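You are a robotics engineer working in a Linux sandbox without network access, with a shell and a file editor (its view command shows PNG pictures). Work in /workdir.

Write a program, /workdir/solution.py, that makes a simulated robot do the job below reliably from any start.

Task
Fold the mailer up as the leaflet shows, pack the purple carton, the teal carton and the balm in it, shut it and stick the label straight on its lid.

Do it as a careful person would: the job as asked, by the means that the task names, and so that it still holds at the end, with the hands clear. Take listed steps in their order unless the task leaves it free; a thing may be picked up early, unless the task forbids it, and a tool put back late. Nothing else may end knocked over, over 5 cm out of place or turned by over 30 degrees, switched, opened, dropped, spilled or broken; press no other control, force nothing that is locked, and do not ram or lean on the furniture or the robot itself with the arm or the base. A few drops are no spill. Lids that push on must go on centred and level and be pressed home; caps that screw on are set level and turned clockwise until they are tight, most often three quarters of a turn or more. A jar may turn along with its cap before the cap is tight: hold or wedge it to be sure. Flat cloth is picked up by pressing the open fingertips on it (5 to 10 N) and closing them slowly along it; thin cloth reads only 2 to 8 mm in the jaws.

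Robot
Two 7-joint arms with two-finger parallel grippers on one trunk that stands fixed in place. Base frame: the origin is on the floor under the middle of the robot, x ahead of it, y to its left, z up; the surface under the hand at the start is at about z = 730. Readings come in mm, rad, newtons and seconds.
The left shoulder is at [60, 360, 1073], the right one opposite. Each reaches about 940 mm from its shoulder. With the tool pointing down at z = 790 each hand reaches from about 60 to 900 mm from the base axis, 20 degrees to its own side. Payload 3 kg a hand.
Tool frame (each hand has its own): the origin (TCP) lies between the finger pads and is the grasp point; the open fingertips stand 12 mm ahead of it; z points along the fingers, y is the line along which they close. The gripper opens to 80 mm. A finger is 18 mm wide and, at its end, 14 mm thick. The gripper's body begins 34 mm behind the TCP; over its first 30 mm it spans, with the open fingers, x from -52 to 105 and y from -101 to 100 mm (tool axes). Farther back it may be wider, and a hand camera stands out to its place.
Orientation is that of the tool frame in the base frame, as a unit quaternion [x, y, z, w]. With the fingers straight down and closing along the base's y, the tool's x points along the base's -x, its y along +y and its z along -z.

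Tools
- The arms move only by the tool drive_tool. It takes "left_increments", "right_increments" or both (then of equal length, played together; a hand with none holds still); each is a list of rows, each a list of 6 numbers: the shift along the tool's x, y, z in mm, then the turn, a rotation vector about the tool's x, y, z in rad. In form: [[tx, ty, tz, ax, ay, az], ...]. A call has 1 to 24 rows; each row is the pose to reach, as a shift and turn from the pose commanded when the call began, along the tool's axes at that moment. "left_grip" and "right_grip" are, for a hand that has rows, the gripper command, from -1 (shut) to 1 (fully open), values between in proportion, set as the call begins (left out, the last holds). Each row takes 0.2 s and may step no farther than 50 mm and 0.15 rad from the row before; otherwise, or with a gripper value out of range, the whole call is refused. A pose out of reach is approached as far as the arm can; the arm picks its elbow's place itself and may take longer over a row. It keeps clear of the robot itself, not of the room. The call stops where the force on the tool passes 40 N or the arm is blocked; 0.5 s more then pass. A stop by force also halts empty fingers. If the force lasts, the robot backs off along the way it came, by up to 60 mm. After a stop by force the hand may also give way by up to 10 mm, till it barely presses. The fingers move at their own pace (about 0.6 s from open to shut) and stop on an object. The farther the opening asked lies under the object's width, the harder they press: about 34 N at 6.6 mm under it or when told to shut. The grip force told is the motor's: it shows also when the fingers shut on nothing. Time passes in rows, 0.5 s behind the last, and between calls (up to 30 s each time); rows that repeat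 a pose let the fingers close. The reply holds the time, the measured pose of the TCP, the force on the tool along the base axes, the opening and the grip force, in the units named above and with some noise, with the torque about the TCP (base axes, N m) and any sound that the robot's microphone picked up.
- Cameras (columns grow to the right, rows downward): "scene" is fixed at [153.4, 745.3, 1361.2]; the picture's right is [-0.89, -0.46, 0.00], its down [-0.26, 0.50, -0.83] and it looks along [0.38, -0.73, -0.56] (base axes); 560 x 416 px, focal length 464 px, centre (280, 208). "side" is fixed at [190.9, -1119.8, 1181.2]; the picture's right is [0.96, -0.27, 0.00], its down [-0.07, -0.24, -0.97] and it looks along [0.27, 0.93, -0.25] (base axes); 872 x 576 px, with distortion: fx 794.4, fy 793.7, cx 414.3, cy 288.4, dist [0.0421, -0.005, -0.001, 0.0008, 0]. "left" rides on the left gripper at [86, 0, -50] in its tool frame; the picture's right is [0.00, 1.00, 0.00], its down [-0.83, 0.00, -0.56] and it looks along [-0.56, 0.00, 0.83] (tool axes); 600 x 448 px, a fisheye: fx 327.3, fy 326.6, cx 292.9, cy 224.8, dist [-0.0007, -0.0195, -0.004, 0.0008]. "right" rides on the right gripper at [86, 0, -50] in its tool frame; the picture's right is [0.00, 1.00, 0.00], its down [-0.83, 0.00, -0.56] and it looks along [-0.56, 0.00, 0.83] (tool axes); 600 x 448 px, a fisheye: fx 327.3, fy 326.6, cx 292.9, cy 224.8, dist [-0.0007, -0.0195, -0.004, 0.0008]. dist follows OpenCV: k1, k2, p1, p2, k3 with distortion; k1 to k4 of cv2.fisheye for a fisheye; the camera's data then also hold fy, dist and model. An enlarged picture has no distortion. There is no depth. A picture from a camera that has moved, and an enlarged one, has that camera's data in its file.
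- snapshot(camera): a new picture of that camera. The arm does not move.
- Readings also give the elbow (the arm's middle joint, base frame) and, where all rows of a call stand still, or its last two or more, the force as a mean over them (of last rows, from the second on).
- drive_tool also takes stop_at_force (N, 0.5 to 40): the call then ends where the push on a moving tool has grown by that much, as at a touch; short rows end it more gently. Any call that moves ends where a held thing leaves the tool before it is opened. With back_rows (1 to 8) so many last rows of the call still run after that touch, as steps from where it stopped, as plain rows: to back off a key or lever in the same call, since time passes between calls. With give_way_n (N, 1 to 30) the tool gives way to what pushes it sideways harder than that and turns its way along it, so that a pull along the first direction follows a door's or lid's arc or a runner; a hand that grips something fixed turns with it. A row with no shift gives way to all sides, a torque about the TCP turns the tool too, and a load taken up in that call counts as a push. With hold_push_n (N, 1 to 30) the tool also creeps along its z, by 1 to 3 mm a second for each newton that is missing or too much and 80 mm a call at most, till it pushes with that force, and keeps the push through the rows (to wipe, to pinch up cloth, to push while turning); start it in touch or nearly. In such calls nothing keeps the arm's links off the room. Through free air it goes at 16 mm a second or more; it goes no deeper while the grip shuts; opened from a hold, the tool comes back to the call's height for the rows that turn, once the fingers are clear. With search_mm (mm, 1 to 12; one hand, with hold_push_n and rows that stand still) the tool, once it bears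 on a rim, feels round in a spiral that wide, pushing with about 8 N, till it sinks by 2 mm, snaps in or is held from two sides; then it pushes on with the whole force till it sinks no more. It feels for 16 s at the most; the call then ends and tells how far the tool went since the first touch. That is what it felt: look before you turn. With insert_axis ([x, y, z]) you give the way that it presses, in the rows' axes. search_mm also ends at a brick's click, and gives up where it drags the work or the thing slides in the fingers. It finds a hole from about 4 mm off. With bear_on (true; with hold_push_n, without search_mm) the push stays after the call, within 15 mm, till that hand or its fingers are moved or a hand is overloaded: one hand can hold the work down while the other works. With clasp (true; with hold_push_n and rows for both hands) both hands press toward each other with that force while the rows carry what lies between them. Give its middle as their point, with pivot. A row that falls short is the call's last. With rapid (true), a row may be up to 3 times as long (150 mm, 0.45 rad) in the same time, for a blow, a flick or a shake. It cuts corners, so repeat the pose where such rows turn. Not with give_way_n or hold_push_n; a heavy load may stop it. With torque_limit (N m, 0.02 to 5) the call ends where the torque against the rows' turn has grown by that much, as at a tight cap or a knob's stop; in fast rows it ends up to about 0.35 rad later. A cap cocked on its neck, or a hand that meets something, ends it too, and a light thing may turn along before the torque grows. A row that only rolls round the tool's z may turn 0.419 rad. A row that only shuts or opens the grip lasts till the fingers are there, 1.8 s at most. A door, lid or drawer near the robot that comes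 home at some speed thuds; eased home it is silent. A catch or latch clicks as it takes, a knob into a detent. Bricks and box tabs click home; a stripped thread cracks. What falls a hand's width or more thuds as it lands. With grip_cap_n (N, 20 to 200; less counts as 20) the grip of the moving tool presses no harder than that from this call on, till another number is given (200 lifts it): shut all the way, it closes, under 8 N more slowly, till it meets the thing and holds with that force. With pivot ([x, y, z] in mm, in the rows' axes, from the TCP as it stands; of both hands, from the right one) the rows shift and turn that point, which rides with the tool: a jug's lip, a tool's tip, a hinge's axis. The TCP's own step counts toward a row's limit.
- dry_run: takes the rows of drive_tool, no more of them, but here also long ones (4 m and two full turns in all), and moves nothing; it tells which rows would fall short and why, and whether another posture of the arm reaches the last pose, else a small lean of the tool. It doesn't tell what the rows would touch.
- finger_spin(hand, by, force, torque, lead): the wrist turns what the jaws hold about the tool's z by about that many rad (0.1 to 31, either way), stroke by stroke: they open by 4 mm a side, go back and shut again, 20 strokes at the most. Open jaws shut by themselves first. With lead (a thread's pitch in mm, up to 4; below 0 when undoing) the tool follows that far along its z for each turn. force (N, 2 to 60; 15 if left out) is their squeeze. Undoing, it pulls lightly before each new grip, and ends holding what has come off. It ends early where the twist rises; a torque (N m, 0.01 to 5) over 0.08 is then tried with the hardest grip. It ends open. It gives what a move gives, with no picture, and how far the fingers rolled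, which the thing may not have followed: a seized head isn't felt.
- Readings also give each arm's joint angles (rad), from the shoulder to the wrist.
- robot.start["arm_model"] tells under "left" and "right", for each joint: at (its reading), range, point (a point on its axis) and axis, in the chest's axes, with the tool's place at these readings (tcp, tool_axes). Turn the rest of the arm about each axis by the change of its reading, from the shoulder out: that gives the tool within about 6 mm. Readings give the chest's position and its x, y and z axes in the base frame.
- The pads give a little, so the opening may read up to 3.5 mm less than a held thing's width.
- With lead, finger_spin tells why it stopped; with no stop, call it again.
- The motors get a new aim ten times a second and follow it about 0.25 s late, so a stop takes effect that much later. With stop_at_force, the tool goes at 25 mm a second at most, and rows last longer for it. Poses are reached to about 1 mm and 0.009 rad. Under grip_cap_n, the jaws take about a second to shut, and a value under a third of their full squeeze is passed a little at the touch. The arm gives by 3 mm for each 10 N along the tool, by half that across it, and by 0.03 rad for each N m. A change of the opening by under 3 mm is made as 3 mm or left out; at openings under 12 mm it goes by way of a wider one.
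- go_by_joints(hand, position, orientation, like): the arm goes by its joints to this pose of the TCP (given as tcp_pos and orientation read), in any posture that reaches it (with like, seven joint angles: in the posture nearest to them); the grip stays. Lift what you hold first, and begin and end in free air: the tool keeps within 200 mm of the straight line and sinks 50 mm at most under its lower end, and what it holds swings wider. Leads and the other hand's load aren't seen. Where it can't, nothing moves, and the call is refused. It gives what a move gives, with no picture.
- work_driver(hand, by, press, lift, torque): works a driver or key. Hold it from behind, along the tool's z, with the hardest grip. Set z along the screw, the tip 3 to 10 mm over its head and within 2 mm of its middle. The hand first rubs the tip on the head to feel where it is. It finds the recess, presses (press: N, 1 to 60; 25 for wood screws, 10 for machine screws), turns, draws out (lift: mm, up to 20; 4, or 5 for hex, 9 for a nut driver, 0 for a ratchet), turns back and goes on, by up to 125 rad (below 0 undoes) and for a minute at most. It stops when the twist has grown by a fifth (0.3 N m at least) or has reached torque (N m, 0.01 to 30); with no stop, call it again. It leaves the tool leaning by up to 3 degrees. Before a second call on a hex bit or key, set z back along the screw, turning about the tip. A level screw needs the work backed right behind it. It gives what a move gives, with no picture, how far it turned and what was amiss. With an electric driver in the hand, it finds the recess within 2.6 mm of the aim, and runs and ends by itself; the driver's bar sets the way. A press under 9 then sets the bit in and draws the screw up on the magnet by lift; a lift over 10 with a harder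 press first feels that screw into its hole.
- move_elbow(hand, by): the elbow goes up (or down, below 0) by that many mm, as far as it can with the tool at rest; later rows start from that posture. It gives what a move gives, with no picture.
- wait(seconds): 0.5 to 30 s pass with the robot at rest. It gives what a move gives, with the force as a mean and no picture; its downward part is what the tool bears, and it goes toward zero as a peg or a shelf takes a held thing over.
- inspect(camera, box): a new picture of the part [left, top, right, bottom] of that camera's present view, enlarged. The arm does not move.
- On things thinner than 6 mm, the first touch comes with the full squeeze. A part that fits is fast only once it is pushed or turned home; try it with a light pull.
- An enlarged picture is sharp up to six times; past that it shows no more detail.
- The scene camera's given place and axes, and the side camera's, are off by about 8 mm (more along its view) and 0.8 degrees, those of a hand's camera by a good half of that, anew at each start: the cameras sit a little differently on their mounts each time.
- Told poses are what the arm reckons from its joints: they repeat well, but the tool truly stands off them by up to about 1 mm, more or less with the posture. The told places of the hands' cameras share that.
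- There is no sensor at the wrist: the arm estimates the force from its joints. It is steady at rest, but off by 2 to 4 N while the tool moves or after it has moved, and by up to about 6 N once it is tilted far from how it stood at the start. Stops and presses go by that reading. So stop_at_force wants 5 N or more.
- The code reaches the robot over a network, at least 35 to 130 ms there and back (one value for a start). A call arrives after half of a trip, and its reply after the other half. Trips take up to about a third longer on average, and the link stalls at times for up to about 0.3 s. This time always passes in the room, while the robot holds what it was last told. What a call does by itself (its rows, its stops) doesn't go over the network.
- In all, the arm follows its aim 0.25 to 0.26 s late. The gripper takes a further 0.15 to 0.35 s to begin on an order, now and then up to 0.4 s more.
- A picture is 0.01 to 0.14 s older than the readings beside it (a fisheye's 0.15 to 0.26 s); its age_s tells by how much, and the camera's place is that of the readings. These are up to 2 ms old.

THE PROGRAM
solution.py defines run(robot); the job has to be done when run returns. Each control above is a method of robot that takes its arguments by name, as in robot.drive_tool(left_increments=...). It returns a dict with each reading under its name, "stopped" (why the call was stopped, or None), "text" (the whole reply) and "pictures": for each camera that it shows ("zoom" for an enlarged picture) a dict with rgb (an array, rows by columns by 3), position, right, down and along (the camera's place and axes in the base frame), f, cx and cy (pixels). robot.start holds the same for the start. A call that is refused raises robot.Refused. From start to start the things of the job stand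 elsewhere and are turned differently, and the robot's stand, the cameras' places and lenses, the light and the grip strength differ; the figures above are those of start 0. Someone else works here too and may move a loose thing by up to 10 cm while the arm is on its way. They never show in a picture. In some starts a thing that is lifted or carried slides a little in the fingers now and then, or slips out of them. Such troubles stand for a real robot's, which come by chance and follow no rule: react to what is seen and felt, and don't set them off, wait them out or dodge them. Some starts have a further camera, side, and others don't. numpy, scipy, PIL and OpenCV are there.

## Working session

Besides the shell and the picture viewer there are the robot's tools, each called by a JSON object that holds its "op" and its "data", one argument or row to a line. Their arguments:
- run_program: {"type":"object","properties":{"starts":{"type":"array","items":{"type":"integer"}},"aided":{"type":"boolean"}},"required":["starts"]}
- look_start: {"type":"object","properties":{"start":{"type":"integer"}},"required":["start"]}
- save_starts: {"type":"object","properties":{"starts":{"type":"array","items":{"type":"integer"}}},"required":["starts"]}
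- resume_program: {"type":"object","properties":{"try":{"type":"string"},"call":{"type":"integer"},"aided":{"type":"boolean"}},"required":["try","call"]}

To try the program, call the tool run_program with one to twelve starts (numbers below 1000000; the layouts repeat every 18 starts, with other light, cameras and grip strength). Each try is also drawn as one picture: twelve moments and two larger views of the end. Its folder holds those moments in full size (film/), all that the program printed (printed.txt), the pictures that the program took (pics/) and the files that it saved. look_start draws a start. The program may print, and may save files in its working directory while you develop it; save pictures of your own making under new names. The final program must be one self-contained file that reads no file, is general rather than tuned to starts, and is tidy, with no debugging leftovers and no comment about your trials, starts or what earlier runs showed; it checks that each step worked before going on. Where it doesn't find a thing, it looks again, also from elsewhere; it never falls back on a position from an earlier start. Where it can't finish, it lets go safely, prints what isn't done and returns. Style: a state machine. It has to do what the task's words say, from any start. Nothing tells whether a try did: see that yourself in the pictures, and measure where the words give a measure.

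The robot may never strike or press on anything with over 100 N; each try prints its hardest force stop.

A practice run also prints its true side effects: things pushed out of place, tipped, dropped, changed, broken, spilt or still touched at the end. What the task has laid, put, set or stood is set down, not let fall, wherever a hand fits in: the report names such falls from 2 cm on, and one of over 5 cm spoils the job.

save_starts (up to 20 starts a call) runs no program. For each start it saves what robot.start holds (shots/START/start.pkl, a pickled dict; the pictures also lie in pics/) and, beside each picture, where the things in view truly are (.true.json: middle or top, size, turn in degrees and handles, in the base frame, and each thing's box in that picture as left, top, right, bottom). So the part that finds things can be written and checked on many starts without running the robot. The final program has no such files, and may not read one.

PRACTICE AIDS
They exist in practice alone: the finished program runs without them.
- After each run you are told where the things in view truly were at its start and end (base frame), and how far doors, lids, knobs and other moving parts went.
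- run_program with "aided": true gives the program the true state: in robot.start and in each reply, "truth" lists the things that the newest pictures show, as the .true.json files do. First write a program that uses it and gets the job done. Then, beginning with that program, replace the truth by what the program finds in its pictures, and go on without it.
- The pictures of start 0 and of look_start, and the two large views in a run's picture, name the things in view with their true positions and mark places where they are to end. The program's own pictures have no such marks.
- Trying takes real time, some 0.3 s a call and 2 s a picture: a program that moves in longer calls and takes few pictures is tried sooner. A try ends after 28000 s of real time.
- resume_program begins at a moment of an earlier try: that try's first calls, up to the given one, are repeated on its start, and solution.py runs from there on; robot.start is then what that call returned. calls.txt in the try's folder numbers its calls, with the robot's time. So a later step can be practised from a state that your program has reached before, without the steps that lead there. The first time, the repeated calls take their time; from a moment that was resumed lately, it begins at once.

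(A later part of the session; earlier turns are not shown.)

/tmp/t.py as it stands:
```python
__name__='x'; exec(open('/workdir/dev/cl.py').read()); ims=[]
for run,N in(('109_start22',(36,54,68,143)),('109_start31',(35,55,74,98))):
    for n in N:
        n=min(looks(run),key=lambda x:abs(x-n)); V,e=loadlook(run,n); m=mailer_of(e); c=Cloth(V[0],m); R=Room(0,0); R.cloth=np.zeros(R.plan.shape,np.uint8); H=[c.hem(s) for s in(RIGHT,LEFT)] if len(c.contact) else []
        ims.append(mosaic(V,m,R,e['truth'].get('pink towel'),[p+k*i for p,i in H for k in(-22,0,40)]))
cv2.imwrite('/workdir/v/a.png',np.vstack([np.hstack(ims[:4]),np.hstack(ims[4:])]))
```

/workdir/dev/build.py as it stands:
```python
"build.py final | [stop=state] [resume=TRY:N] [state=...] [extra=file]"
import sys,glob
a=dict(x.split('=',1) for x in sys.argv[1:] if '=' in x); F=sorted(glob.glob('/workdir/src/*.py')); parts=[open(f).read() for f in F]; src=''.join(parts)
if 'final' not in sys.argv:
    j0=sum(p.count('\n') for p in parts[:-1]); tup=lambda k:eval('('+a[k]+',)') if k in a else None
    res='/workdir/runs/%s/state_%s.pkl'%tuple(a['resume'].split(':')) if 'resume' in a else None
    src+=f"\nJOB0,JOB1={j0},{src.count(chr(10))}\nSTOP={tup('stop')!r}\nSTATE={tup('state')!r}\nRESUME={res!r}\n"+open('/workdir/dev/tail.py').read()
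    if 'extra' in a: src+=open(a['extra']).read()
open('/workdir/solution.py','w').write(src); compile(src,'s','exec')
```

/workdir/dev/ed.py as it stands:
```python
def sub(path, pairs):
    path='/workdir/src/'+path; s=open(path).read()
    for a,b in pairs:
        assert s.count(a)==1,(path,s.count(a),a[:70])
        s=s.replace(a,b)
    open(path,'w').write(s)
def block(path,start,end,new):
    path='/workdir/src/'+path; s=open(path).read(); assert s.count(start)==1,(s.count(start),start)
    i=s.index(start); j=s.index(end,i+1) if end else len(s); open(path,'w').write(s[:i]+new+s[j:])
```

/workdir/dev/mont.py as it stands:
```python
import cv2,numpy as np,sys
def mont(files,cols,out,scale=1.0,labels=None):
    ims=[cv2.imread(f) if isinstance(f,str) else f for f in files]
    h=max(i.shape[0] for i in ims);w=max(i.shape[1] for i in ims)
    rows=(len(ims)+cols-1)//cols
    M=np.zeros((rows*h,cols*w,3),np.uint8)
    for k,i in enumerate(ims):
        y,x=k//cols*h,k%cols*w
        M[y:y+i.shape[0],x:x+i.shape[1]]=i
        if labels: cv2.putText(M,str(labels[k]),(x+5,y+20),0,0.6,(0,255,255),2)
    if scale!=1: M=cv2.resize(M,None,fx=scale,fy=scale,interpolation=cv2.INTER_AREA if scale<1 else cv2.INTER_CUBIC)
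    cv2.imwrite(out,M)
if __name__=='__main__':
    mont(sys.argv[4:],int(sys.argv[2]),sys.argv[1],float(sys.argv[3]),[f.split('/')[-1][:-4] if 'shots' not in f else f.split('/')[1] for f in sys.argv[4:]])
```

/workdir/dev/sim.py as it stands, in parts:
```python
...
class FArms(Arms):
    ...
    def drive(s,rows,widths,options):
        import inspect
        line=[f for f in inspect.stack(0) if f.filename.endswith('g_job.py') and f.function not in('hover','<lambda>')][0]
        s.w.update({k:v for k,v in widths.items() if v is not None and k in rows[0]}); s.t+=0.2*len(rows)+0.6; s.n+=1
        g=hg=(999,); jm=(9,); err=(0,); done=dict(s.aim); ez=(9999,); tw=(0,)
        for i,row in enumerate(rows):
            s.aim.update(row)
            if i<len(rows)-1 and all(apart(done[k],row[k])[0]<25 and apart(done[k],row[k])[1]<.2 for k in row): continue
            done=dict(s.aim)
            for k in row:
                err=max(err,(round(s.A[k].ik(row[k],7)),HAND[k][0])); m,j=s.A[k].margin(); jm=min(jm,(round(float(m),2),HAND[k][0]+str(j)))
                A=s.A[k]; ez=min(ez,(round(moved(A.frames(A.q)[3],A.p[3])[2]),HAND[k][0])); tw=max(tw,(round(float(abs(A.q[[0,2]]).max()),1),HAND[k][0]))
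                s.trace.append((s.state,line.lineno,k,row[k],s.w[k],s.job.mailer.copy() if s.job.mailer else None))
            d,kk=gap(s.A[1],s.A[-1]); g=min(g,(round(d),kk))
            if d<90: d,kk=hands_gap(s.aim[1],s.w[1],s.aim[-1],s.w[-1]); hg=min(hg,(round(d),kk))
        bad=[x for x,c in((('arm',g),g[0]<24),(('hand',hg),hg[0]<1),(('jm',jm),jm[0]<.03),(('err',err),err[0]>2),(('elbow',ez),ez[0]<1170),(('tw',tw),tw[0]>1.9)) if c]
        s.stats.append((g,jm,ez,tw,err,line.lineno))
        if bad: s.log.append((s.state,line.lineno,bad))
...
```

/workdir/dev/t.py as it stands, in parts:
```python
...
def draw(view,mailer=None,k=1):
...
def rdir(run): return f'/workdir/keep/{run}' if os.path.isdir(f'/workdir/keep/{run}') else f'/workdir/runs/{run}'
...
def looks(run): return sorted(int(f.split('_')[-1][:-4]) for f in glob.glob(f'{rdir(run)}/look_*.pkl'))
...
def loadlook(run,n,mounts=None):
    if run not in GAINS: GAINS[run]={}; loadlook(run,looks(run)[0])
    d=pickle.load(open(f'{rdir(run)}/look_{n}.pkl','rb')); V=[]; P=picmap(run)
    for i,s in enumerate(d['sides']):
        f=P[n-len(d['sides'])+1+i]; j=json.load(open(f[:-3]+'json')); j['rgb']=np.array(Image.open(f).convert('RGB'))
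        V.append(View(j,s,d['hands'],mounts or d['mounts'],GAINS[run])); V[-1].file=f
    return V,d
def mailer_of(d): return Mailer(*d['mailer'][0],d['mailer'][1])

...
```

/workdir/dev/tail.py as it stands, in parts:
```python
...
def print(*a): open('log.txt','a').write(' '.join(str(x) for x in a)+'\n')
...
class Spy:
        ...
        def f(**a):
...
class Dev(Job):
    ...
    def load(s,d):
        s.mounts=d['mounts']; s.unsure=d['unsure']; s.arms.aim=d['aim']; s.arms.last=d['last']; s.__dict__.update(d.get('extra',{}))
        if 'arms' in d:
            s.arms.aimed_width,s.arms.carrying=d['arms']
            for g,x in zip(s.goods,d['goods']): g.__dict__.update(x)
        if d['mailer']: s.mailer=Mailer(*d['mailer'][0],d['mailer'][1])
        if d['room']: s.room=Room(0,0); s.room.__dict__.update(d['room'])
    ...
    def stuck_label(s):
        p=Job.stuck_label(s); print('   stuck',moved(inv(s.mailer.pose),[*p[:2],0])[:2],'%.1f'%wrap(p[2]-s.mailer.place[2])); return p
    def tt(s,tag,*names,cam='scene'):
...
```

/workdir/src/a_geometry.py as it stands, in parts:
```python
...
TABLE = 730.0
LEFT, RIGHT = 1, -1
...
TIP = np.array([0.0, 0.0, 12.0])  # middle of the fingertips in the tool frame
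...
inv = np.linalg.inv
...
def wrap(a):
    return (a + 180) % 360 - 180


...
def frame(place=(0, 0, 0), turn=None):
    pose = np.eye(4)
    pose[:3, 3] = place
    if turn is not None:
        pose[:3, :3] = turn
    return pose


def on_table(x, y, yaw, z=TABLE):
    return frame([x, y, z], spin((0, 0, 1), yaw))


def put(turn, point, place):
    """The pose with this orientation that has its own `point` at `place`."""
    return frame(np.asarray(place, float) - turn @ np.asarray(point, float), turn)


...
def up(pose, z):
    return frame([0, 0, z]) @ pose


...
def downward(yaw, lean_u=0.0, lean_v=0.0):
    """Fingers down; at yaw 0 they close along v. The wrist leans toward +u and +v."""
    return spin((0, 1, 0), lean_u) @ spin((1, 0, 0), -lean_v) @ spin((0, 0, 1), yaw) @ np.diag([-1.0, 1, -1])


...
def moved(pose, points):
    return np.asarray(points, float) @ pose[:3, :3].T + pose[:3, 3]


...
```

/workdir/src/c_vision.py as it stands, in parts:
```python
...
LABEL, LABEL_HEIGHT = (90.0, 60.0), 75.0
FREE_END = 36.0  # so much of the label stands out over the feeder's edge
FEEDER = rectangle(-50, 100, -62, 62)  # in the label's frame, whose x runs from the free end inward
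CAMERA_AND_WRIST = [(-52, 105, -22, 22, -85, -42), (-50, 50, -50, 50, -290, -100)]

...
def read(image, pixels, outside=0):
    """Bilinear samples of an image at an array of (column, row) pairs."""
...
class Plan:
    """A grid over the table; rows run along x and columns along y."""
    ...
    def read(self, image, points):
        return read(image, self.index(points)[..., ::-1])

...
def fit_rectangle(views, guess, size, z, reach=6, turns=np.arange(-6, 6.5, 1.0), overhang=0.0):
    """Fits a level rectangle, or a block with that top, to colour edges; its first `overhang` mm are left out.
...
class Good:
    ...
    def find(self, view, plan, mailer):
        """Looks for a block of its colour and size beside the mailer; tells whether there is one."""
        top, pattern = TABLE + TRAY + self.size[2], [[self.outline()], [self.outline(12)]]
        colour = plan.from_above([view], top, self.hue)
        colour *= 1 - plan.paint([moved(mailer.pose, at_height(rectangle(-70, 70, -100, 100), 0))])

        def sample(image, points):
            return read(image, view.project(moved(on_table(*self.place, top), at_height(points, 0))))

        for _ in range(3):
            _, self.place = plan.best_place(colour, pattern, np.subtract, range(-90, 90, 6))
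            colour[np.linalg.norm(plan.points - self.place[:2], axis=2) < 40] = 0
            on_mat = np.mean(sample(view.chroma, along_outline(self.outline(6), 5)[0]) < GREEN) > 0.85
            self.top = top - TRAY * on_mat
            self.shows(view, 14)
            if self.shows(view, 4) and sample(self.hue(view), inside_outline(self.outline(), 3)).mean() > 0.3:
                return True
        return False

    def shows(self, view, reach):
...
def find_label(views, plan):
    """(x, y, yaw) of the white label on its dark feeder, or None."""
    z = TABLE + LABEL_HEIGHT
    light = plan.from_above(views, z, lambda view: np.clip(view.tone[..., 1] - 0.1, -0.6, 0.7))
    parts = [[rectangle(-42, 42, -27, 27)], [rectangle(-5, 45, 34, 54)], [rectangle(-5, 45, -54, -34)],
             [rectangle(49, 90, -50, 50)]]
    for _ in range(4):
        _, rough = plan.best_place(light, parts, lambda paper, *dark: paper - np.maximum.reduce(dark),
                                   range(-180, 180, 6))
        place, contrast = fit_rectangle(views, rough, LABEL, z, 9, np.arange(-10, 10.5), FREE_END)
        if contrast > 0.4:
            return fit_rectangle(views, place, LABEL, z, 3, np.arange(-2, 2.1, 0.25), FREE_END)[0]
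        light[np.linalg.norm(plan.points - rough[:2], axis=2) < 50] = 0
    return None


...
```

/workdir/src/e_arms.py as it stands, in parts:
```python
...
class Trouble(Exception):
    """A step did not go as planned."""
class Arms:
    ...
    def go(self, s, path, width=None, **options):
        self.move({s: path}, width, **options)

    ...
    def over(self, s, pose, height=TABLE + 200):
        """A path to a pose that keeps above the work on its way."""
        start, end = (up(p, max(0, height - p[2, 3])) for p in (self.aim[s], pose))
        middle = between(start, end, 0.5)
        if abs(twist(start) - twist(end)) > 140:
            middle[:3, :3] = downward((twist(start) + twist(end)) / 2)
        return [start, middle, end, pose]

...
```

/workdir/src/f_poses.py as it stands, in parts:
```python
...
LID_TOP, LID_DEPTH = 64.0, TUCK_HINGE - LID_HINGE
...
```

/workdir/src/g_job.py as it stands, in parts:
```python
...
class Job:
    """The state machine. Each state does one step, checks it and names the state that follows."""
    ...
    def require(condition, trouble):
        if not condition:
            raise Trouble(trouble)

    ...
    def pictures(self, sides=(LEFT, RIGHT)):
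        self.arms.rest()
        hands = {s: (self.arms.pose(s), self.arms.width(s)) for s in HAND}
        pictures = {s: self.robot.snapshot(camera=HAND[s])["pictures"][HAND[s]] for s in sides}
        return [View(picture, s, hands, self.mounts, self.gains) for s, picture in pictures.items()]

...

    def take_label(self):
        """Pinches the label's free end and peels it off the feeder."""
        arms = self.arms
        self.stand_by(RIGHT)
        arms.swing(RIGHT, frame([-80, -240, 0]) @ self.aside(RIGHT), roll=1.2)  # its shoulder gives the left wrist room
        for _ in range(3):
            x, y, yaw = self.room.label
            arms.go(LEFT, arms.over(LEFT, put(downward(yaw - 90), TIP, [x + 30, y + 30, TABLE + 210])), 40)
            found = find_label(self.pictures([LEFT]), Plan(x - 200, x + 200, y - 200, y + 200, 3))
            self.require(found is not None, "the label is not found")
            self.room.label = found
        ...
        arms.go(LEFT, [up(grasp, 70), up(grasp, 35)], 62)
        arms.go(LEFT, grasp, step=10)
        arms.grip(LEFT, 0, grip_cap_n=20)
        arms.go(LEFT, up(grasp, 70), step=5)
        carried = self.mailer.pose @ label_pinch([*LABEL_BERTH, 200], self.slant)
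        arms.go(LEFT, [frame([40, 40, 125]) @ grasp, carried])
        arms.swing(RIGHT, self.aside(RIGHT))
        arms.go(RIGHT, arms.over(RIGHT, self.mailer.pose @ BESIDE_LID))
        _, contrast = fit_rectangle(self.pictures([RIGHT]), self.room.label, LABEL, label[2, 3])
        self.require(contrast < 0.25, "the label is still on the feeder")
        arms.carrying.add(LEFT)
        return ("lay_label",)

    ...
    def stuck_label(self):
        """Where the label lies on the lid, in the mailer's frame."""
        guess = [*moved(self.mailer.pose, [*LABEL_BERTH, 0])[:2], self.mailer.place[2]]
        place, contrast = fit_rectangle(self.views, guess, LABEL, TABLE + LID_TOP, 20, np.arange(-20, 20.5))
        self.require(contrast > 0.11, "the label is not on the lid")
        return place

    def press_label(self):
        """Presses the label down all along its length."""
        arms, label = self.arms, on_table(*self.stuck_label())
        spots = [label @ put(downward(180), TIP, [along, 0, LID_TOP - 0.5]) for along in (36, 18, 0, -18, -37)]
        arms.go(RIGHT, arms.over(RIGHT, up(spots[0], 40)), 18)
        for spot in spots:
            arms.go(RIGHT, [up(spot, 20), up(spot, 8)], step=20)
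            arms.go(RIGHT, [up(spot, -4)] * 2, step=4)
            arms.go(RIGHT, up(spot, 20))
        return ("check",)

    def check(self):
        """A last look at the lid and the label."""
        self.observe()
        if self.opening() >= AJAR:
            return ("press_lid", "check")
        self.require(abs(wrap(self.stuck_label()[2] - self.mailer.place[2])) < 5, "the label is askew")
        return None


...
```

```bash
cd /workdir && python - <<'E'
exec(open('/workdir/dev/ed.py').read())
sub('g_job.py',[
('''    def take_label(self):
        """Pinches the label's free end and peels it off the feeder."""
''','''    def see_label(self):
        """Finds the label from close above; where it is not there, it is sought from higher up."""
        arms, close = self.arms, True
        for _ in range(4):
            x, y, yaw = self.room.label
            lookout = put(downward(yaw - 90), TIP, [x + 30, y + 30, TABLE + 210])
            arms.go(LEFT, arms.over(LEFT, lookout if close else frame([60, 60, 110]) @ lookout), 40)
            found = find_label(self.pictures([LEFT]), Plan(x - 200, x + 200, y - 200, y + 200, 3))
            if found is not None:
                self.room.label = found
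                if close and math.dist(found[:2], (x, y)) < 25:
                    return on_table(*found, TABLE + LABEL_HEIGHT)
            close = found is not None
        raise Trouble("the label is not found")

    def take_label(self):
        """Pinches the label's free end and peels it off the feeder."""
'''),
('''        for _ in range(3):
            x, y, yaw = self.room.label
            arms.go(LEFT, arms.over(LEFT, put(downward(yaw - 90), TIP, [x + 30, y + 30, TABLE + 210])), 40)
            found = find_label(self.pictures([LEFT]), Plan(x - 200, x + 200, y - 200, y + 200, 3))
            self.require(found is not None, "the label is not found")
            self.room.label = found
            if math.dist(found[:2], (x, y)) < 25:
                break
        label = on_table(*self.room.label, TABLE + LABEL_HEIGHT)
''','''        label = self.see_label()
'''),
('''self.room.label, LABEL, label[2, 3])
        self.require(contrast < 0.25,''','''self.room.label, LABEL, label[2, 3], overhang=FREE_END)
        self.require(contrast < ON_FEEDER,'''),
('''        """Where the label lies on the lid, in the mailer's frame."""''','''        """(x, y, yaw) of the label on the lid, or None."""'''),
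('''        self.require(contrast > 0.11, "the label is not on the lid")
        return place
''','''        return place if contrast > 0.11 else None
'''),
('''        arms, label = self.arms, on_table(*self.stuck_label())
''','''        arms, place = self.arms, self.stuck_label()
        if place is None:
            return ("take_label",)
        label = on_table(*place)
'''),
('''        self.require(abs(wrap(self.stuck_label()[2] - self.mailer.place[2])) < 5, "the label is askew")
''','''        place = self.stuck_label()
        self.require(place is not None, "the label is not on the lid")
        self.require(abs(wrap(place[2] - self.mailer.place[2])) < 5, "the label is askew")
''')])
sub('c_vision.py',[('contrast > 0.4:','contrast > ON_FEEDER:'),('''FREE_END = 36.0  # so much of the label stands out over the feeder's edge
''','''FREE_END = 36.0  # so much of the label stands out over the feeder's edge
ON_FEEDER = 0.4  # the least step of colour between the label and the feeder
''')])
s=open('dev/tail.py').read()
s=s.replace("p=Job.stuck_label(s); print('   stuck',moved(inv(s.mailer.pose),[*p[:2],0])[:2],'%.1f'%wrap(p[2]-s.mailer.place[2])); return p","p=Job.stuck_label(s); print('   stuck',*([None] if p is None else [moved(inv(s.mailer.pose),[*p[:2],0])[:2],'%.1f'%wrap(p[2]-s.mailer.place[2])])); return p")
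open('dev/tail.py','w').write(s)
E
grep -h "  rect" runs/1{19,20}*/moves.txt | wc -l; for f in runs/1{19,20}*/moves.txt; do grep "  rect" $f | tail -2 | awk '{printf "%s ",$NF}'; done; echo; python dev/build.py resume=120_start167:486; awk 'length>120' src/*.py
```

```text
322
0.27 0.29 0.29 0.29 0.25 0.21 0.29 0.29 0.30 0.32 0.76 0.78 0.26 0.26 0.31 0.31 0.31 0.33 0.08 0.04 0.29 0.28 0.26 0.27 0.26 0.26 0.29 0.28 0.19 0.20 0.32 0.31 
```

```bash
cd /workdir && python - <<'E'
exec(open('/workdir/dev/t.py').read())
for run in sorted(os.path.basename(r) for r in glob.glob('runs/120*')):
    L=[n for n in looks(run) if len(pickle.load(open(f'{rdir(run)}/look_{n}.pkl','rb'))['sides'])==2][-4:]
    o=run
    for n in L:
        V,d=loadlook(run,n); m=mailer_of(d)
        p,c=fit_rectangle(V,[*moved(m.pose,[0,-19,0])[:2],m.place[2]],LABEL,TABLE+LID_TOP,20,np.arange(-20,20.5)); o+=f' {n}:{c:.2f}'
    print(o)
V,d=loadlook('120_start191',looks('120_start191')[-1]); mont([draw(v) for v in V],2,'v/a.png',1,['l','r'])
E
```

```text
120_start165 500:0.08 521:0.09 535:0.30 556:0.33
120_start167 486:0.08 498:0.08 511:0.08 523:0.08
120_start168 450:0.08 470:0.07 484:0.29 504:0.28
120_start171 509:0.08 529:0.08 543:0.26 563:0.26
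120_start172 544:0.08 564:0.08 578:0.26 598:0.25
120_start175 605:0.08 625:0.09 639:0.29 659:0.28
120_start191 709:0.10 730:0.07 744:0.19 765:0.20
120_start193 599:0.09 619:0.09 633:0.32 653:0.30
```

View /workdir/v/a.png

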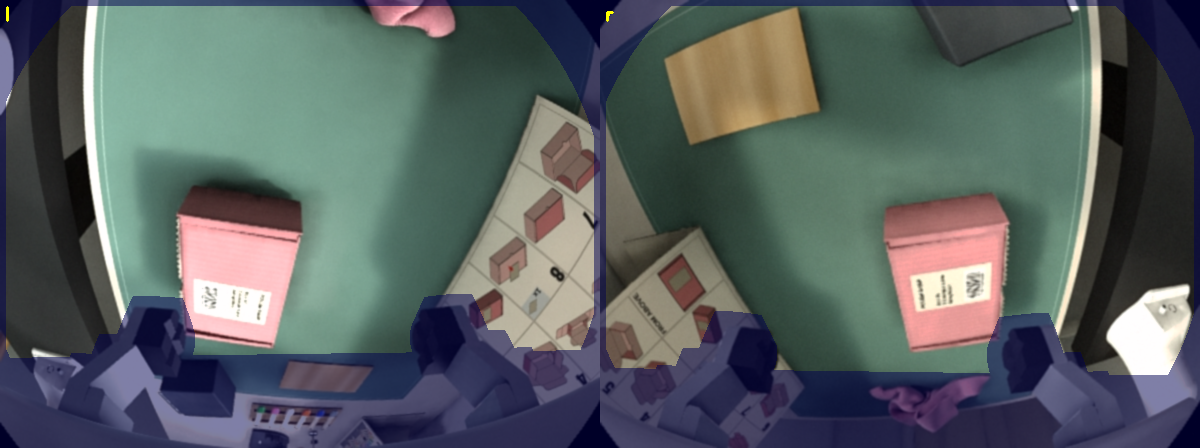

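```bash
cd /workdir && grep -n "LABEL_BERTH" src/*.py | head -3; ls v | head -50; ls runs | head -20 | tr '\n' ' '; find . -name "*zoom*.png" | head
```

```text
src/f_poses.py:7:LABEL_BERTH = (0.0, -19.0)
src/g_job.py:772:        carried = self.mailer.pose @ label_pinch([*LABEL_BERTH, 200], self.slant)
src/g_job.py:783:        arms, box, (u, v) = self.arms, self.mailer.pose, LABEL_BERTH
a.png
b.png
c.png
s0.png
s3.png
tops.png
002_start0 003_start0 004_start0 005_start0 006_start0 007_start0 008_start0 009_start0 010_start0 011_start0 012_start0 013_start0 014_start0 015_start0 016_start0 017_start0 018_start0 019_start0 020_start0 021_start0 ./runs/105_start4/pics/057_zoom.png
./runs/105_start4/pics/070_zoom.png
./runs/105_start4/pics/067_zoom.png
./runs/105_start4/pics/045_zoom.png
./runs/105_start4/pics/047_zoom.png
./runs/113_start112/pics/074_zoom.png
./runs/107_start11/pics/070_zoom.png
./runs/107_start11/pics/052_zoom.png
./runs/107_start11/pics/073_zoom.png
./runs/107_start11/pics/068_zoom.png
```

```bash
cd /workdir && find runs/00[2-4]* -name "*zoom*.png" | head -20; python - <<'E'
exec(open('/workdir/dev/t.py').read())
F=sorted(glob.glob('runs/00[2-4]*/pics/*zoom*.png'))[:6]
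mont([cv2.resize(cv2.imread(f),(600,450)) for f in F],3,'v/a.png',1,[f[5:] for f in F])
E
```

```text
Traceback (most recent call last):
  File "<stdin>", line 3, in <module>
  File "/workdir/dev/mont.py", line 4, in mont
    h=max(i.shape[0] for i in ims);w=max(i.shape[1] for i in ims)
ValueError: max() iterable argument is empty
```

View /workdir/v/a.png

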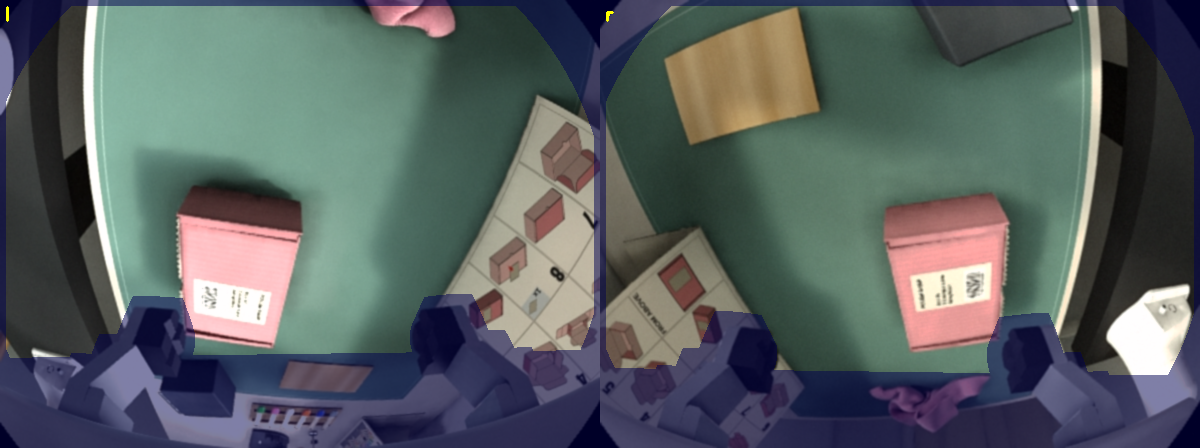

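```bash
cd /workdir && python - <<'E'
exec(open('/workdir/dev/t.py').read())
im=cv2.imread('runs/120_start167/pics/545_side.png'); print(im.shape)
# leaflet corners: top-left, (top line direction), bottom-left, bottom-right
cv2.imwrite('v/a.png',cv2.resize(im[140:440,500:872],None,fx=3.5,fy=3.5,interpolation=cv2.INTER_CUBIC))
E
find . -name "*zoom*.png" | cut -d/ -f2,3 | sort | uniq -c | head -20; ls start0/pics
```

```text
(576, 872, 3)
      5 keep/105_start11
      3 keep/105_start13
      5 keep/105_start4
     10 runs/098_start11
     10 runs/098_start13
     10 runs/098_start4
      2 runs/099_start11
      2 runs/099_start13
      2 runs/100_start11
      1 runs/101_start11
      6 runs/101_start13
      1 runs/102_start11
      5 runs/103_start11
      5 runs/104_start11
      5 runs/105_start11
      3 runs/105_start13
      5 runs/105_start4
      3 runs/106_start11
      6 runs/107_start11
      3 runs/108_start11
000_left.json
000_left.png
000_right.json
000_right.png
000_scene.json
000_scene.png
000_side.json
000_side.png
```

View /workdir/v/a.png

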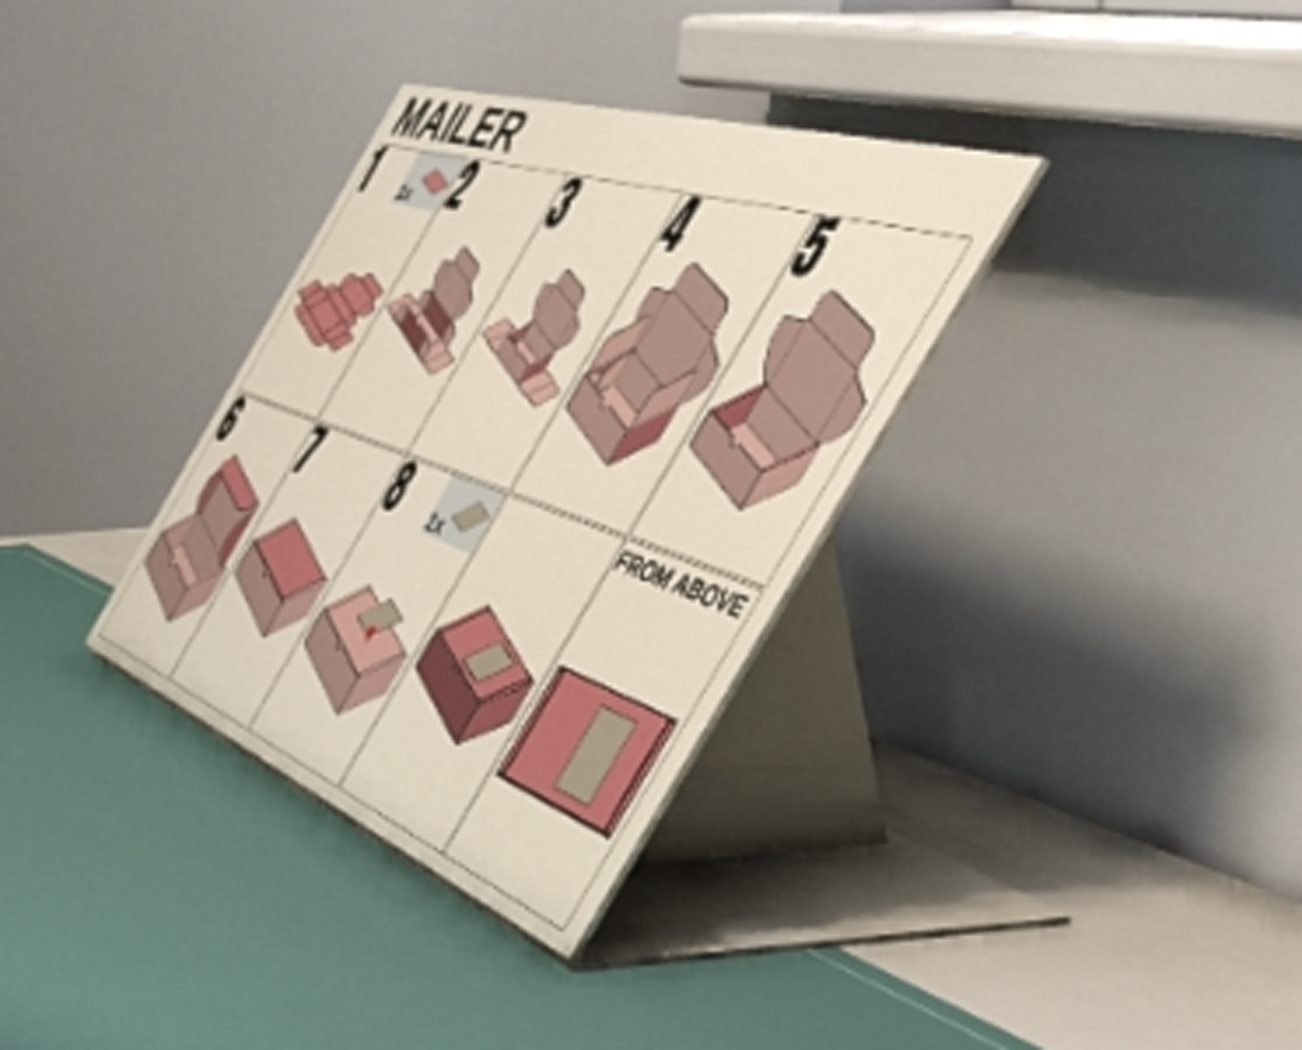

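```bash
cd /workdir && python - <<'E'
exec(open('/workdir/dev/ed.py').read())
sub('g_job.py',[
('''        """(x, y, yaw) of the label on the lid, or None."""''','''        """(x, y, yaw) of the label on the lid, or else of its berth, and whether it shows there."""'''),
('''        return place if contrast > 0.11 else None
''','''        return (place, True) if contrast > ON_LID else (guess, False)
'''),
('''        arms, place = self.arms, self.stuck_label()
        if place is None:
            return ("take_label",)
        label = on_table(*place)
''','''        arms, label = self.arms, on_table(*self.stuck_label()[0])
'''),
('''        place = self.stuck_label()
        self.require(place is not None, "the label is not on the lid")
''','''        place, shows = self.stuck_label()
        if not shows:
            return ("take_label",)
''')])
sub('c_vision.py',[('''ON_FEEDER = 0.4  # the least step of colour between the label and the feeder
''','''ON_FEEDER, ON_LID = 0.4, 0.125  # the least steps of colour at the label's edges
''')])
s=open('dev/tail.py').read()
s=s.replace("p=Job.stuck_label(s); print('   stuck',*([None] if p is None else [moved(inv(s.mailer.pose),[*p[:2],0])[:2],'%.1f'%wrap(p[2]-s.mailer.place[2])])); return p","p,ok=Job.stuck_label(s); print('   stuck',ok,moved(inv(s.mailer.pose),[*p[:2],0])[:2],'%.1f'%wrap(p[2]-s.mailer.place[2])); return p,ok")
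open('dev/tail.py','w').write(s)
E
python dev/build.py resume=120_start167:486; awk 'length>120' src/*.py; sed -n '/def see_label/,/def lay_label/p;/def stuck_label/,$p' src/g_job.py
```

```text
    def see_label(self):
        """Finds the label from close above; where it is not there, it is sought from higher up."""
        arms, close = self.arms, True
        for _ in range(4):
            x, y, yaw = self.room.label
            lookout = put(downward(yaw - 90), TIP, [x + 30, y + 30, TABLE + 210])
            arms.go(LEFT, arms.over(LEFT, lookout if close else frame([60, 60, 110]) @ lookout), 40)
            found = find_label(self.pictures([LEFT]), Plan(x - 200, x + 200, y - 200, y + 200, 3))
            if found is not None:
                self.room.label = found
                if close and math.dist(found[:2], (x, y)) < 25:
                    return on_table(*found, TABLE + LABEL_HEIGHT)
            close = found is not None
        raise Trouble("the label is not found")

    def take_label(self):
        """Pinches the label's free end and peels it off the feeder."""
        arms = self.arms
        self.stand_by(RIGHT)
        arms.swing(RIGHT, frame([-80, -240, 0]) @ self.aside(RIGHT), roll=1.2)  # its shoulder gives the left wrist room
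        label = self.see_label()
        for self.slant in (0, 8, 14, 17, 20):
            grasp = label @ label_pinch([-31, 0, 0], self.slant)
            if arms.reaches(LEFT, [frame([-4, -4, z]) @ grasp for z in (70, 0)]):
                break
        arms.go(LEFT, [up(grasp, 70), up(grasp, 35)], 62)
        arms.go(LEFT, grasp, step=10)
        arms.grip(LEFT, 0, grip_cap_n=20)
        arms.go(LEFT, up(grasp, 70), step=5)
        carried = self.mailer.pose @ label_pinch([*LABEL_BERTH, 200], self.slant)
        arms.go(LEFT, [frame([40, 40, 125]) @ grasp, carried])
        arms.swing(RIGHT, self.aside(RIGHT))
        arms.go(RIGHT, arms.over(RIGHT, self.mailer.pose @ BESIDE_LID))
        _, contrast = fit_rectangle(self.pictures([RIGHT]), self.room.label, LABEL, label[2, 3], overhang=FREE_END)
        self.require(contrast < ON_FEEDER, "the label is still on the feeder")
        arms.carrying.add(LEFT)
        return ("lay_label",)

    def lay_label(self):
    def stuck_label(self):
        """(x, y, yaw) of the label on the lid, or else of its berth, and whether it shows there."""
        guess = [*moved(self.mailer.pose, [*LABEL_BERTH, 0])[:2], self.mailer.place[2]]
        place, contrast = fit_rectangle(self.views, guess, LABEL, TABLE + LID_TOP, 20, np.arange(-20, 20.5))
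        return (place, True) if contrast > ON_LID else (guess, False)

    def press_label(self):
        """Presses the label down all along its length."""
        arms, label = self.arms, on_table(*self.stuck_label()[0])
        spots = [label @ put(downward(180), TIP, [along, 0, LID_TOP - 0.5]) for along in (36, 18, 0, -18, -37)]
        arms.go(RIGHT, arms.over(RIGHT, up(spots[0], 40)), 18)
        for spot in spots:
            arms.go(RIGHT, [up(spot, 20), up(spot, 8)], step=20)
            arms.go(RIGHT, [up(spot, -4)] * 2, step=4)
            arms.go(RIGHT, up(spot, 20))
        return ("check",)

    def check(self):
        """A last look at the lid and the label."""
        self.observe()
        if self.opening() >= AJAR:
            return ("press_lid", "check")
        place, shows = self.stuck_label()
        if not shows:
            return ("take_label",)
        self.require(abs(wrap(place[2] - self.mailer.place[2])) < 5, "the label is askew")
        return None


def run(robot):
    Job(robot).run(("survey",))
```

{"op": "resume_program", "data": {
  "try": "120_start167",
  "call": 486,
  "aided": true
}}

```text
start 167: the program ran to its end; ended at 882 s after 60 calls; force stops 1, the hardest at 40 N; side effects: none; picture: runs/121_start167/film.png
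truly, at the start (base frame, mm): mailer middle [439.0, 159.0, 731.0], turned -68.0 degrees; purple carton middle [555.0, -172.0, 749.0], turned 75.0 degrees; mailer inside top [442.0, 160.0, 733.0], turned -68.0 degrees; teal carton middle [610.0, -189.0, 749.0], turned 73.0 degrees; balm middle [663.0, -206.0, 747.0], turned 70.0 degrees; label middle [307.0, -256.0, 805.0], turned -74.0 degrees; mailer right back ear middle [569.0, 80.0, 732.0], turned to 0.0 degrees (shut 90.0, open 0.0); mailer right lid wing middle [652.0, 126.0, 732.0], turned to 0.0 degrees (shut 90.0, open 0.0); mailer back wall middle [525.0, 194.0, 731.0], turned to -0.0 degrees (shut 90.0, open 0.0); label feeder middle [344.0, -245.0, 767.0], turned -74.0 degrees; mailer lid middle [610.0, 228.0, 731.0], turned to 0.0 degrees (shut 90.0, open 0.0); swatch stick middle [524.0, -418.0, 748.0], turned 89.0 degrees; swatch stick middle [558.0, -418.0, 748.0], turned 90.0 degrees; swatch stick middle [592.0, -418.0, 748.0], turned 91.0 degrees; mailer right outer wall middle [487.0, 38.0, 732.0], turned to 0.0 degrees (shut 90.0, open 0.0); goods board middle [610.0, -189.0, 733.0], turned 73.0 degrees
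truly, at the end (base frame, mm): mailer middle [456.0, 113.0, 731.0], turned -90.0 degrees; label middle [458.0, 97.0, 794.0], turned -90.0 degrees; mailer left wall top middle [455.0, 209.0, 795.0], turned to 82.6 degrees (shut 90.0, open 0.0); mailer right wall top middle [457.0, 18.0, 795.0], turned to 80.7 degrees (shut 90.0, open 0.0); mailer left lid wing middle [456.0, 201.0, 769.0], turned to 89.6 degrees (shut 90.0, open 0.0); mailer left outer wall middle [455.0, 212.0, 763.0], turned to 89.6 degrees (shut 90.0, open 0.0); mailer right outer wall middle [457.0, 15.0, 763.0], turned to 89.6 degrees (shut 90.0, open 0.0); mailer left inner wall middle [455.0, 205.0, 764.0], turned to 96.6 degrees (shut 90.0, open 0.0); mailer right lid wing middle [457.0, 28.0, 769.0], turned to 94.4 degrees (shut 90.0, open 0.0); mailer right inner wall middle [457.0, 22.0, 765.0], turned to 98.6 degrees (shut 90.0, open 0.0); pink towel middle [507.0, 435.0, 753.0], its own corners [[564.0, 523.0, 733.0], [452.0, 449.0, 732.0], [381.0, 379.0, 733.0], [675.0, 444.0, 733.0]], 31% lying open; mailer lid middle [457.0, 113.0, 792.0], turned to 91.5 degrees (shut 90.0, open 0.0); goods board middle [609.0, -189.0, 733.0], turned 73.0 degrees; mailer back wall middle [517.0, 114.0, 763.0], turned to 90.7 degrees (shut 90.0, open 0.0); label feeder middle [344.0, -245.0, 767.0], turned -74.0 degrees; mailer front wall middle [394.0, 113.0, 763.0], turned to 89.4 degrees (shut 90.0, open 0.0)
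truly, parts that move: mailer right back ear turns from 90 (shut) to 0 (open) degrees: 0 at the start, -6 to 140.2 on the way, 89.6 at the end; mailer right lid wing turns from 90 (shut) to 0 (open) degrees: 0 at the start, 0 to 169.6 on the way, 94.4 at the end; mailer back wall turns from 90 (shut) to 0 (open) degrees: -0 at the start, -0 to 137.8 on the way, 90.7 at the end; mailer lid turns from 90 (shut) to 0 (open) degrees: 0 at the start, -140 to 91.5 on the way, 91.5 at the end; mailer right outer wall turns from 90 (shut) to 0 (open) degrees: 0 at the start, -0.2 to 90.4 on the way, 89.6 at the end; mailer left outer wall turns from 90 (shut) to 0 (open) degrees: 0 at the start, -0.1 to 90.4 on the way, 89.6 at the end; mailer left wall top turns from 90 (shut) to 0 (open) degrees: 0 at the start, -0.2 to 98.7 on the way, 82.6 at the end; mailer left inner wall turns from 90 (shut) to 0 (open) degrees: 0 at the start, 0 to 104 on the way, 96.6 at the end
```

```bash
cd /workdir && cp -r src bak/src_122 && python dev/build.py && tail -5 runs/121_start167/log.txt && grep -n "^RESUME\|^STOP\|^STATE" solution.py
```

```text
   see 544 [456.1 113.0 0.1] s0.95 d0.5 err[0.1 -0.0 0.1]
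   stuck True [1.5 -15.0] 0.0
   label [1.9 -16.0 64.0] turn -0.08818714691668106 2 [792.0, 796.0]
   towel [] [[507.0, 435.0, 753.0]]
END [546 882s/1319]
1927:STOP=None
1928:STATE=None
1929:RESUME=None
```

{"op": "run_program", "data": {
  "starts": [216,224,228,231,232,221,217,218,220,223,230,233]
}}

```text
start 216: the program ran to its end; ended at 846 s after 511 calls; force stops 0; side effects: none; picture: runs/122_start216/film.png
truly, at the start (base frame, mm): mailer middle [529.0, 147.0, 731.0], turned -106.0 degrees; purple carton middle [774.0, -134.0, 749.0], turned -12.0 degrees; mailer inside top [533.0, 146.0, 733.0], turned -106.0 degrees; teal carton middle [760.0, -189.0, 749.0], turned -15.0 degrees; balm middle [746.0, -244.0, 747.0], turned -18.0 degrees; label middle [410.0, -187.0, 805.0], turned -76.0 degrees; label feeder middle [447.0, -178.0, 767.0], turned -76.0 degrees; mailer front wall middle [440.0, 173.0, 731.0], turned to 0.0 degrees (shut 90.0, open 0.0); mailer left front ear middle [475.0, 291.0, 731.0], turned to -0.0 degrees (shut 90.0, open 0.0); mailer left outer wall middle [565.0, 272.0, 731.0], turned to 0.0 degrees (shut 90.0, open 0.0); swatch stick middle [624.0, -368.0, 748.0], turned 89.0 degrees; mailer back wall middle [618.0, 121.0, 731.0], turned to -0.0 degrees (shut 90.0, open 0.0); mailer right front ear middle [406.0, 56.0, 731.0], turned to -0.0 degrees (shut 90.0, open 0.0); mailer left wall top middle [575.0, 306.0, 731.0], turned to 0.0 degrees (shut 90.0, open 0.0); mailer right outer wall middle [492.0, 23.0, 731.0], turned to 0.0 degrees (shut 90.0, open 0.0); swatch stick middle [658.0, -368.0, 748.0], turned 90.0 degrees
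truly, at the end (base frame, mm): mailer middle [457.0, 126.0, 731.0], turned -91.0 degrees; label middle [459.0, 109.0, 794.0], turned -91.0 degrees; mailer left wall top middle [458.0, 222.0, 795.0], turned to 89.4 degrees (shut 90.0, open 0.0); mailer right wall top middle [455.0, 31.0, 795.0], turned to 87.9 degrees (shut 90.0, open 0.0); label feeder middle [447.0, -178.0, 767.0], turned -76.0 degrees; mailer left lid wing middle [459.0, 214.0, 769.0], turned to 89.1 degrees (shut 90.0, open 0.0); mailer left outer wall middle [458.0, 225.0, 763.0], turned to 89.6 degrees (shut 90.0, open 0.0); mailer left inner wall middle [458.0, 218.0, 764.0], turned to 89.9 degrees (shut 90.0, open 0.0); mailer right outer wall middle [455.0, 28.0, 763.0], turned to 89.6 degrees (shut 90.0, open 0.0); mailer right lid wing middle [456.0, 41.0, 769.0], turned to 94.6 degrees (shut 90.0, open 0.0); mailer right inner wall middle [455.0, 35.0, 764.0], turned to 91.5 degrees (shut 90.0, open 0.0); mailer lid middle [457.0, 126.0, 792.0], turned to 91.5 degrees (shut 90.0, open 0.0); mailer back wall middle [518.0, 125.0, 763.0], turned to 90.7 degrees (shut 90.0, open 0.0); pink towel middle [608.0, 485.0, 753.0], its own corners [[664.0, 573.0, 733.0], [552.0, 499.0, 732.0], [489.0, 439.0, 733.0], [775.0, 494.0, 733.0]], 30% lying open; mailer front wall middle [395.0, 127.0, 763.0], turned to 89.4 degrees (shut 90.0, open 0.0); goods board middle [760.0, -190.0, 733.0], turned -15.0 degrees
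truly, parts that move: mailer front wall turns from 90 (shut) to 0 (open) degrees: 0 at the start, 0 to 145.7 on the way, 89.4 at the end; mailer left front ear turns from 90 (shut) to 0 (open) degrees: -0 at the start, -10.7 to 137.7 on the way, 89.5 at the end; mailer left outer wall turns from 90 (shut) to 0 (open) degrees: 0 at the start, -0.8 to 90.4 on the way, 89.6 at the end; mailer back wall turns from 90 (shut) to 0 (open) degrees: -0 at the start, -0 to 137.9 on the way, 90.7 at the end; mailer right front ear turns from 90 (shut) to 0 (open) degrees: -0 at the start, -25.8 to 139.2 on the way, 89.5 at the end; mailer left wall top turns from 90 (shut) to 0 (open) degrees: 0 at the start, -0.2 to 98.6 on the way, 89.4 at the end; mailer right outer wall turns from 90 (shut) to 0 (open) degrees: 0 at the start, -0.3 to 90.4 on the way, 89.6 at the end; mailer right inner wall turns from 90 (shut) to 0 (open) degrees: 0 at the start, 0 to 109.3 on the way, 91.5 at the end

start 224: the program ran to its end; ended at 823 s after 497 calls; force stops 0; side effects: none; picture: runs/122_start224/film.png
truly, at the start (base frame, mm): mailer middle [404.0, 192.0, 731.0], turned -79.0 degrees; purple carton middle [751.0, -213.0, 749.0], turned -114.0 degrees; mailer inside top [408.0, 193.0, 733.0], turned -79.0 degrees; teal carton middle [700.0, -188.0, 749.0], turned -116.0 degrees; balm middle [649.0, -163.0, 747.0], turned -119.0 degrees; label middle [370.0, -193.0, 805.0], turned -63.0 degrees; label feeder middle [404.0, -175.0, 767.0], turned -63.0 degrees; swatch stick middle [574.0, -368.0, 748.0], turned 89.0 degrees; mailer right back ear middle [517.0, 89.0, 731.0], turned to 0.0 degrees (shut 90.0, open 0.0); swatch stick middle [608.0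, -368.0, 748.0], turned 90.0 degrees; mailer right lid wing middle [607.0, 118.0, 731.0], turned to 0.0 degrees (shut 90.0, open 0.0); mailer back wall middle [496.0, 209.0, 731.0], turned to -0.0 degrees (shut 90.0, open 0.0); mailer lid middle [586.0, 226.0, 731.0], turned to 0.0 degrees (shut 90.0, open 0.0); swatch stick middle [642.0, -368.0, 748.0], turned 91.0 degrees; mailer right outer wall middle [428.0, 64.0, 731.0], turned to 0.0 degrees (shut 90.0, open 0.0); mailer right wall top middle [435.0, 30.0, 731.0], turned to 0.0 degrees (shut 90.0, open 0.0)
truly, at the end (base frame, mm): label middle [448.0, 92.0, 794.0], turned -91.0 degrees; mailer left wall top middle [450.0, 204.0, 795.0], turned to 81.0 degrees (shut 90.0, open 0.0); mailer right wall top middle [447.0, 14.0, 795.0], turned to 80.6 degrees (shut 90.0, open 0.0); label feeder middle [404.0, -175.0, 767.0], turned -63.0 degrees; mailer left lid wing middle [450.0, 196.0, 769.0], turned to 90.1 degrees (shut 90.0, open 0.0); mailer left outer wall middle [450.0, 208.0, 763.0], turned to 89.6 degrees (shut 90.0, open 0.0); mailer left inner wall middle [450.0, 200.0, 765.0], turned to 98.3 degrees (shut 90.0, open 0.0); mailer right outer wall middle [447.0, 11.0, 763.0], turned to 89.6 degrees (shut 90.0, open 0.0); mailer right lid wing middle [448.0, 24.0, 769.0], turned to 95.2 degrees (shut 90.0, open 0.0); mailer right inner wall middle [447.0, 18.0, 765.0], turned to 98.7 degrees (shut 90.0, open 0.0); mailer lid middle [449.0, 109.0, 792.0], turned to 91.5 degrees (shut 90.0, open 0.0); mailer back wall middle [509.0, 108.0, 763.0], turned to 90.7 degrees (shut 90.0, open 0.0); pink towel middle [558.0, 485.0, 753.0], its own corners [[614.0, 573.0, 733.0], [502.0, 499.0, 732.0], [439.0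, 439.0, 733.0], [725.0, 494.0, 733.0]], 30% lying open; mailer front wall middle [386.0, 110.0, 763.0], turned to 89.4 degrees (shut 90.0, open 0.0); goods board middle [700.0, -188.0, 733.0], turned -116.0 degrees; swatch stick middle [574.0, -368.0, 748.0], turned 89.0 degrees
truly, parts that move: mailer right back ear turns from 90 (shut) to 0 (open) degrees: 0 at the start, -9.3 to 140.1 on the way, 89.6 at the end; mailer right lid wing turns from 90 (shut) to 0 (open) degrees: 0 at the start, 0 to 170.3 on the way, 95.2 at the end; mailer back wall turns from 90 (shut) to 0 (open) degrees: -0 at the start, -0 to 139.3 on the way, 90.7 at the end; mailer lid turns from 90 (shut) to 0 (open) degrees: 0 at the start, -140 to 91.5 on the way, 91.5 at the end; mailer right outer wall turns from 90 (shut) to 0 (open) degrees: 0 at the start, -1.2 to 90.4 on the way, 89.6 at the end; mailer right wall top turns from 90 (shut) to 0 (open) degrees: 0 at the start, -0.2 to 98.6 on the way, 80.6 at the end; mailer left outer wall turns from 90 (shut) to 0 (open) degrees: 0 at the start, 0 to 90.4 on the way, 89.6 at the end; mailer left wall top turns from 90 (shut) to 0 (open) degrees: 0 at the start, -0.2 to 98.8 on the way, 81 at the end

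start 228: the program ran to its end; ended at 829 s after 494 calls; force stops 1, the hardest at 40 N; side effects: none; picture: runs/122_start228/film.png
truly, at the start (base frame, mm): mailer middle [495.0, 188.0, 731.0], turned -66.0 degrees; purple carton middle [752.0, -180.0, 749.0], turned -146.0 degrees; mailer inside top [498.0, 189.0, 733.0], turned -66.0 degrees; teal carton middle [722.0, -132.0, 749.0], turned -148.0 degrees; balm middle [693.0, -84.0, 747.0], turned -151.0 degrees; label middle [419.0, -147.0, 805.0], turned -108.0 degrees; label feeder middle [455.0, -159.0, 767.0], turned -108.0 degrees; mailer back wall middle [580.0, 226.0, 731.0], turned to -0.0 degrees (shut 90.0, open 0.0); mailer lid middle [663.0, 262.0, 731.0], turned to -0.0 degrees (shut 90.0, open 0.0); mailer left lid wing middle [619.0, 364.0, 731.0], turned to 0.0 degrees (shut 90.0, open 0.0); mailer left back ear middle [529.0, 337.0, 731.0], turned to 0.0 degrees (shut 90.0, open 0.0); swatch stick middle [624.0, -318.0, 748.0], turned 89.0 degrees; swatch stick middle [658.0, -318.0, 748.0], turned 90.0 degrees; mailer tuck flap middle [744.0, 298.0, 731.0], turned to -0.0 degrees (shut 90.0, open 0.0); mailer right lid wing middle [709.0, 162.0, 731.0], turned to 0.0 degrees (shut 90.0, open 0.0); mailer right back ear middle [628.0, 113.0, 731.0], turned to 0.0 degrees (shut 90.0, open 0.0)
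truly, at the end (base frame, mm): mailer middle [455.0, 141.0, 731.0], turned -91.0 degrees; label middle [455.0, 125.0, 794.0], turned -91.0 degrees; mailer left wall top middle [456.0, 236.0, 795.0], turned to 82.5 degrees (shut 90.0, open 0.0); mailer right wall top middle [453.0, 45.0, 795.0], turned to 82.0 degrees (shut 90.0, open 0.0); label feeder middle [455.0, -159.0, 767.0], turned -108.0 degrees; mailer left lid wing middle [457.0, 228.0, 769.0], turned to 89.7 degrees (shut 90.0, open 0.0); mailer left outer wall middle [456.0, 239.0, 763.0], turned to 89.6 degrees (shut 90.0, open 0.0); mailer right outer wall middle [453.0, 42.0, 763.0], turned to 89.6 degrees (shut 90.0, open 0.0); mailer left inner wall middle [456.0, 232.0, 764.0], turned to 96.8 degrees (shut 90.0, open 0.0); mailer right lid wing middle [454.0, 56.0, 769.0], turned to 95.5 degrees (shut 90.0, open 0.0); mailer right inner wall middle [453.0, 49.0, 764.0], turned to 97.3 degrees (shut 90.0, open 0.0); mailer lid middle [456.0, 140.0, 792.0], turned to 91.5 degrees (shut 90.0, open 0.0); mailer back wall middle [516.0, 140.0, 763.0], turned to 90.7 degrees (shut 90.0, open 0.0); mailer front wall middle [393.0, 141.0, 763.0], turned to 89.4 degrees (shut 90.0, open 0.0); pink towel middle [608.0, 535.0, 753.0], its own corners [[664.0, 623.0, 733.0], [552.0, 549.0, 732.0], [489.0, 489.0, 733.0], [775.0, 544.0, 733.0]], 30% lying open; goods board middle [722.0, -132.0, 733.0], turned -148.0 degrees
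truly, parts that move: mailer back wall turns from 90 (shut) to 0 (open) degrees: -0 at the start, -0 to 139.4 on the way, 90.7 at the end; mailer lid turns from 90 (shut) to 0 (open) degrees: -0 at the start, -140 to 91.5 on the way, 91.5 at the end; mailer left lid wing turns from 90 (shut) to 0 (open) degrees: 0 at the start, 0 to 170.7 on the way, 89.7 at the end; mailer left back ear turns from 90 (shut) to 0 (open) degrees: 0 at the start, -9.4 to 140 on the way, 89.6 at the end; mailer tuck flap turns from 90 (shut) to 0 (open) degrees: -0 at the start, -0 to 126.5 on the way, 88.1 at the end; mailer right lid wing turns from 90 (shut) to 0 (open) degrees: 0 at the start, 0 to 172 on the way, 95.5 at the end; mailer right back ear turns from 90 (shut) to 0 (open) degrees: 0 at the start, -9.4 to 140.1 on the way, 89.6 at the end; mailer left front ear turns from 90 (shut) to 0 (open) degrees: -0 at the start, -11.7 to 138 on the way, 89.5 at the end

start 231: the program ran to its end; ended at 877 s after 528 calls; force stops 1, the hardest at 40 N; side effects: none; picture: runs/122_start231/film.png
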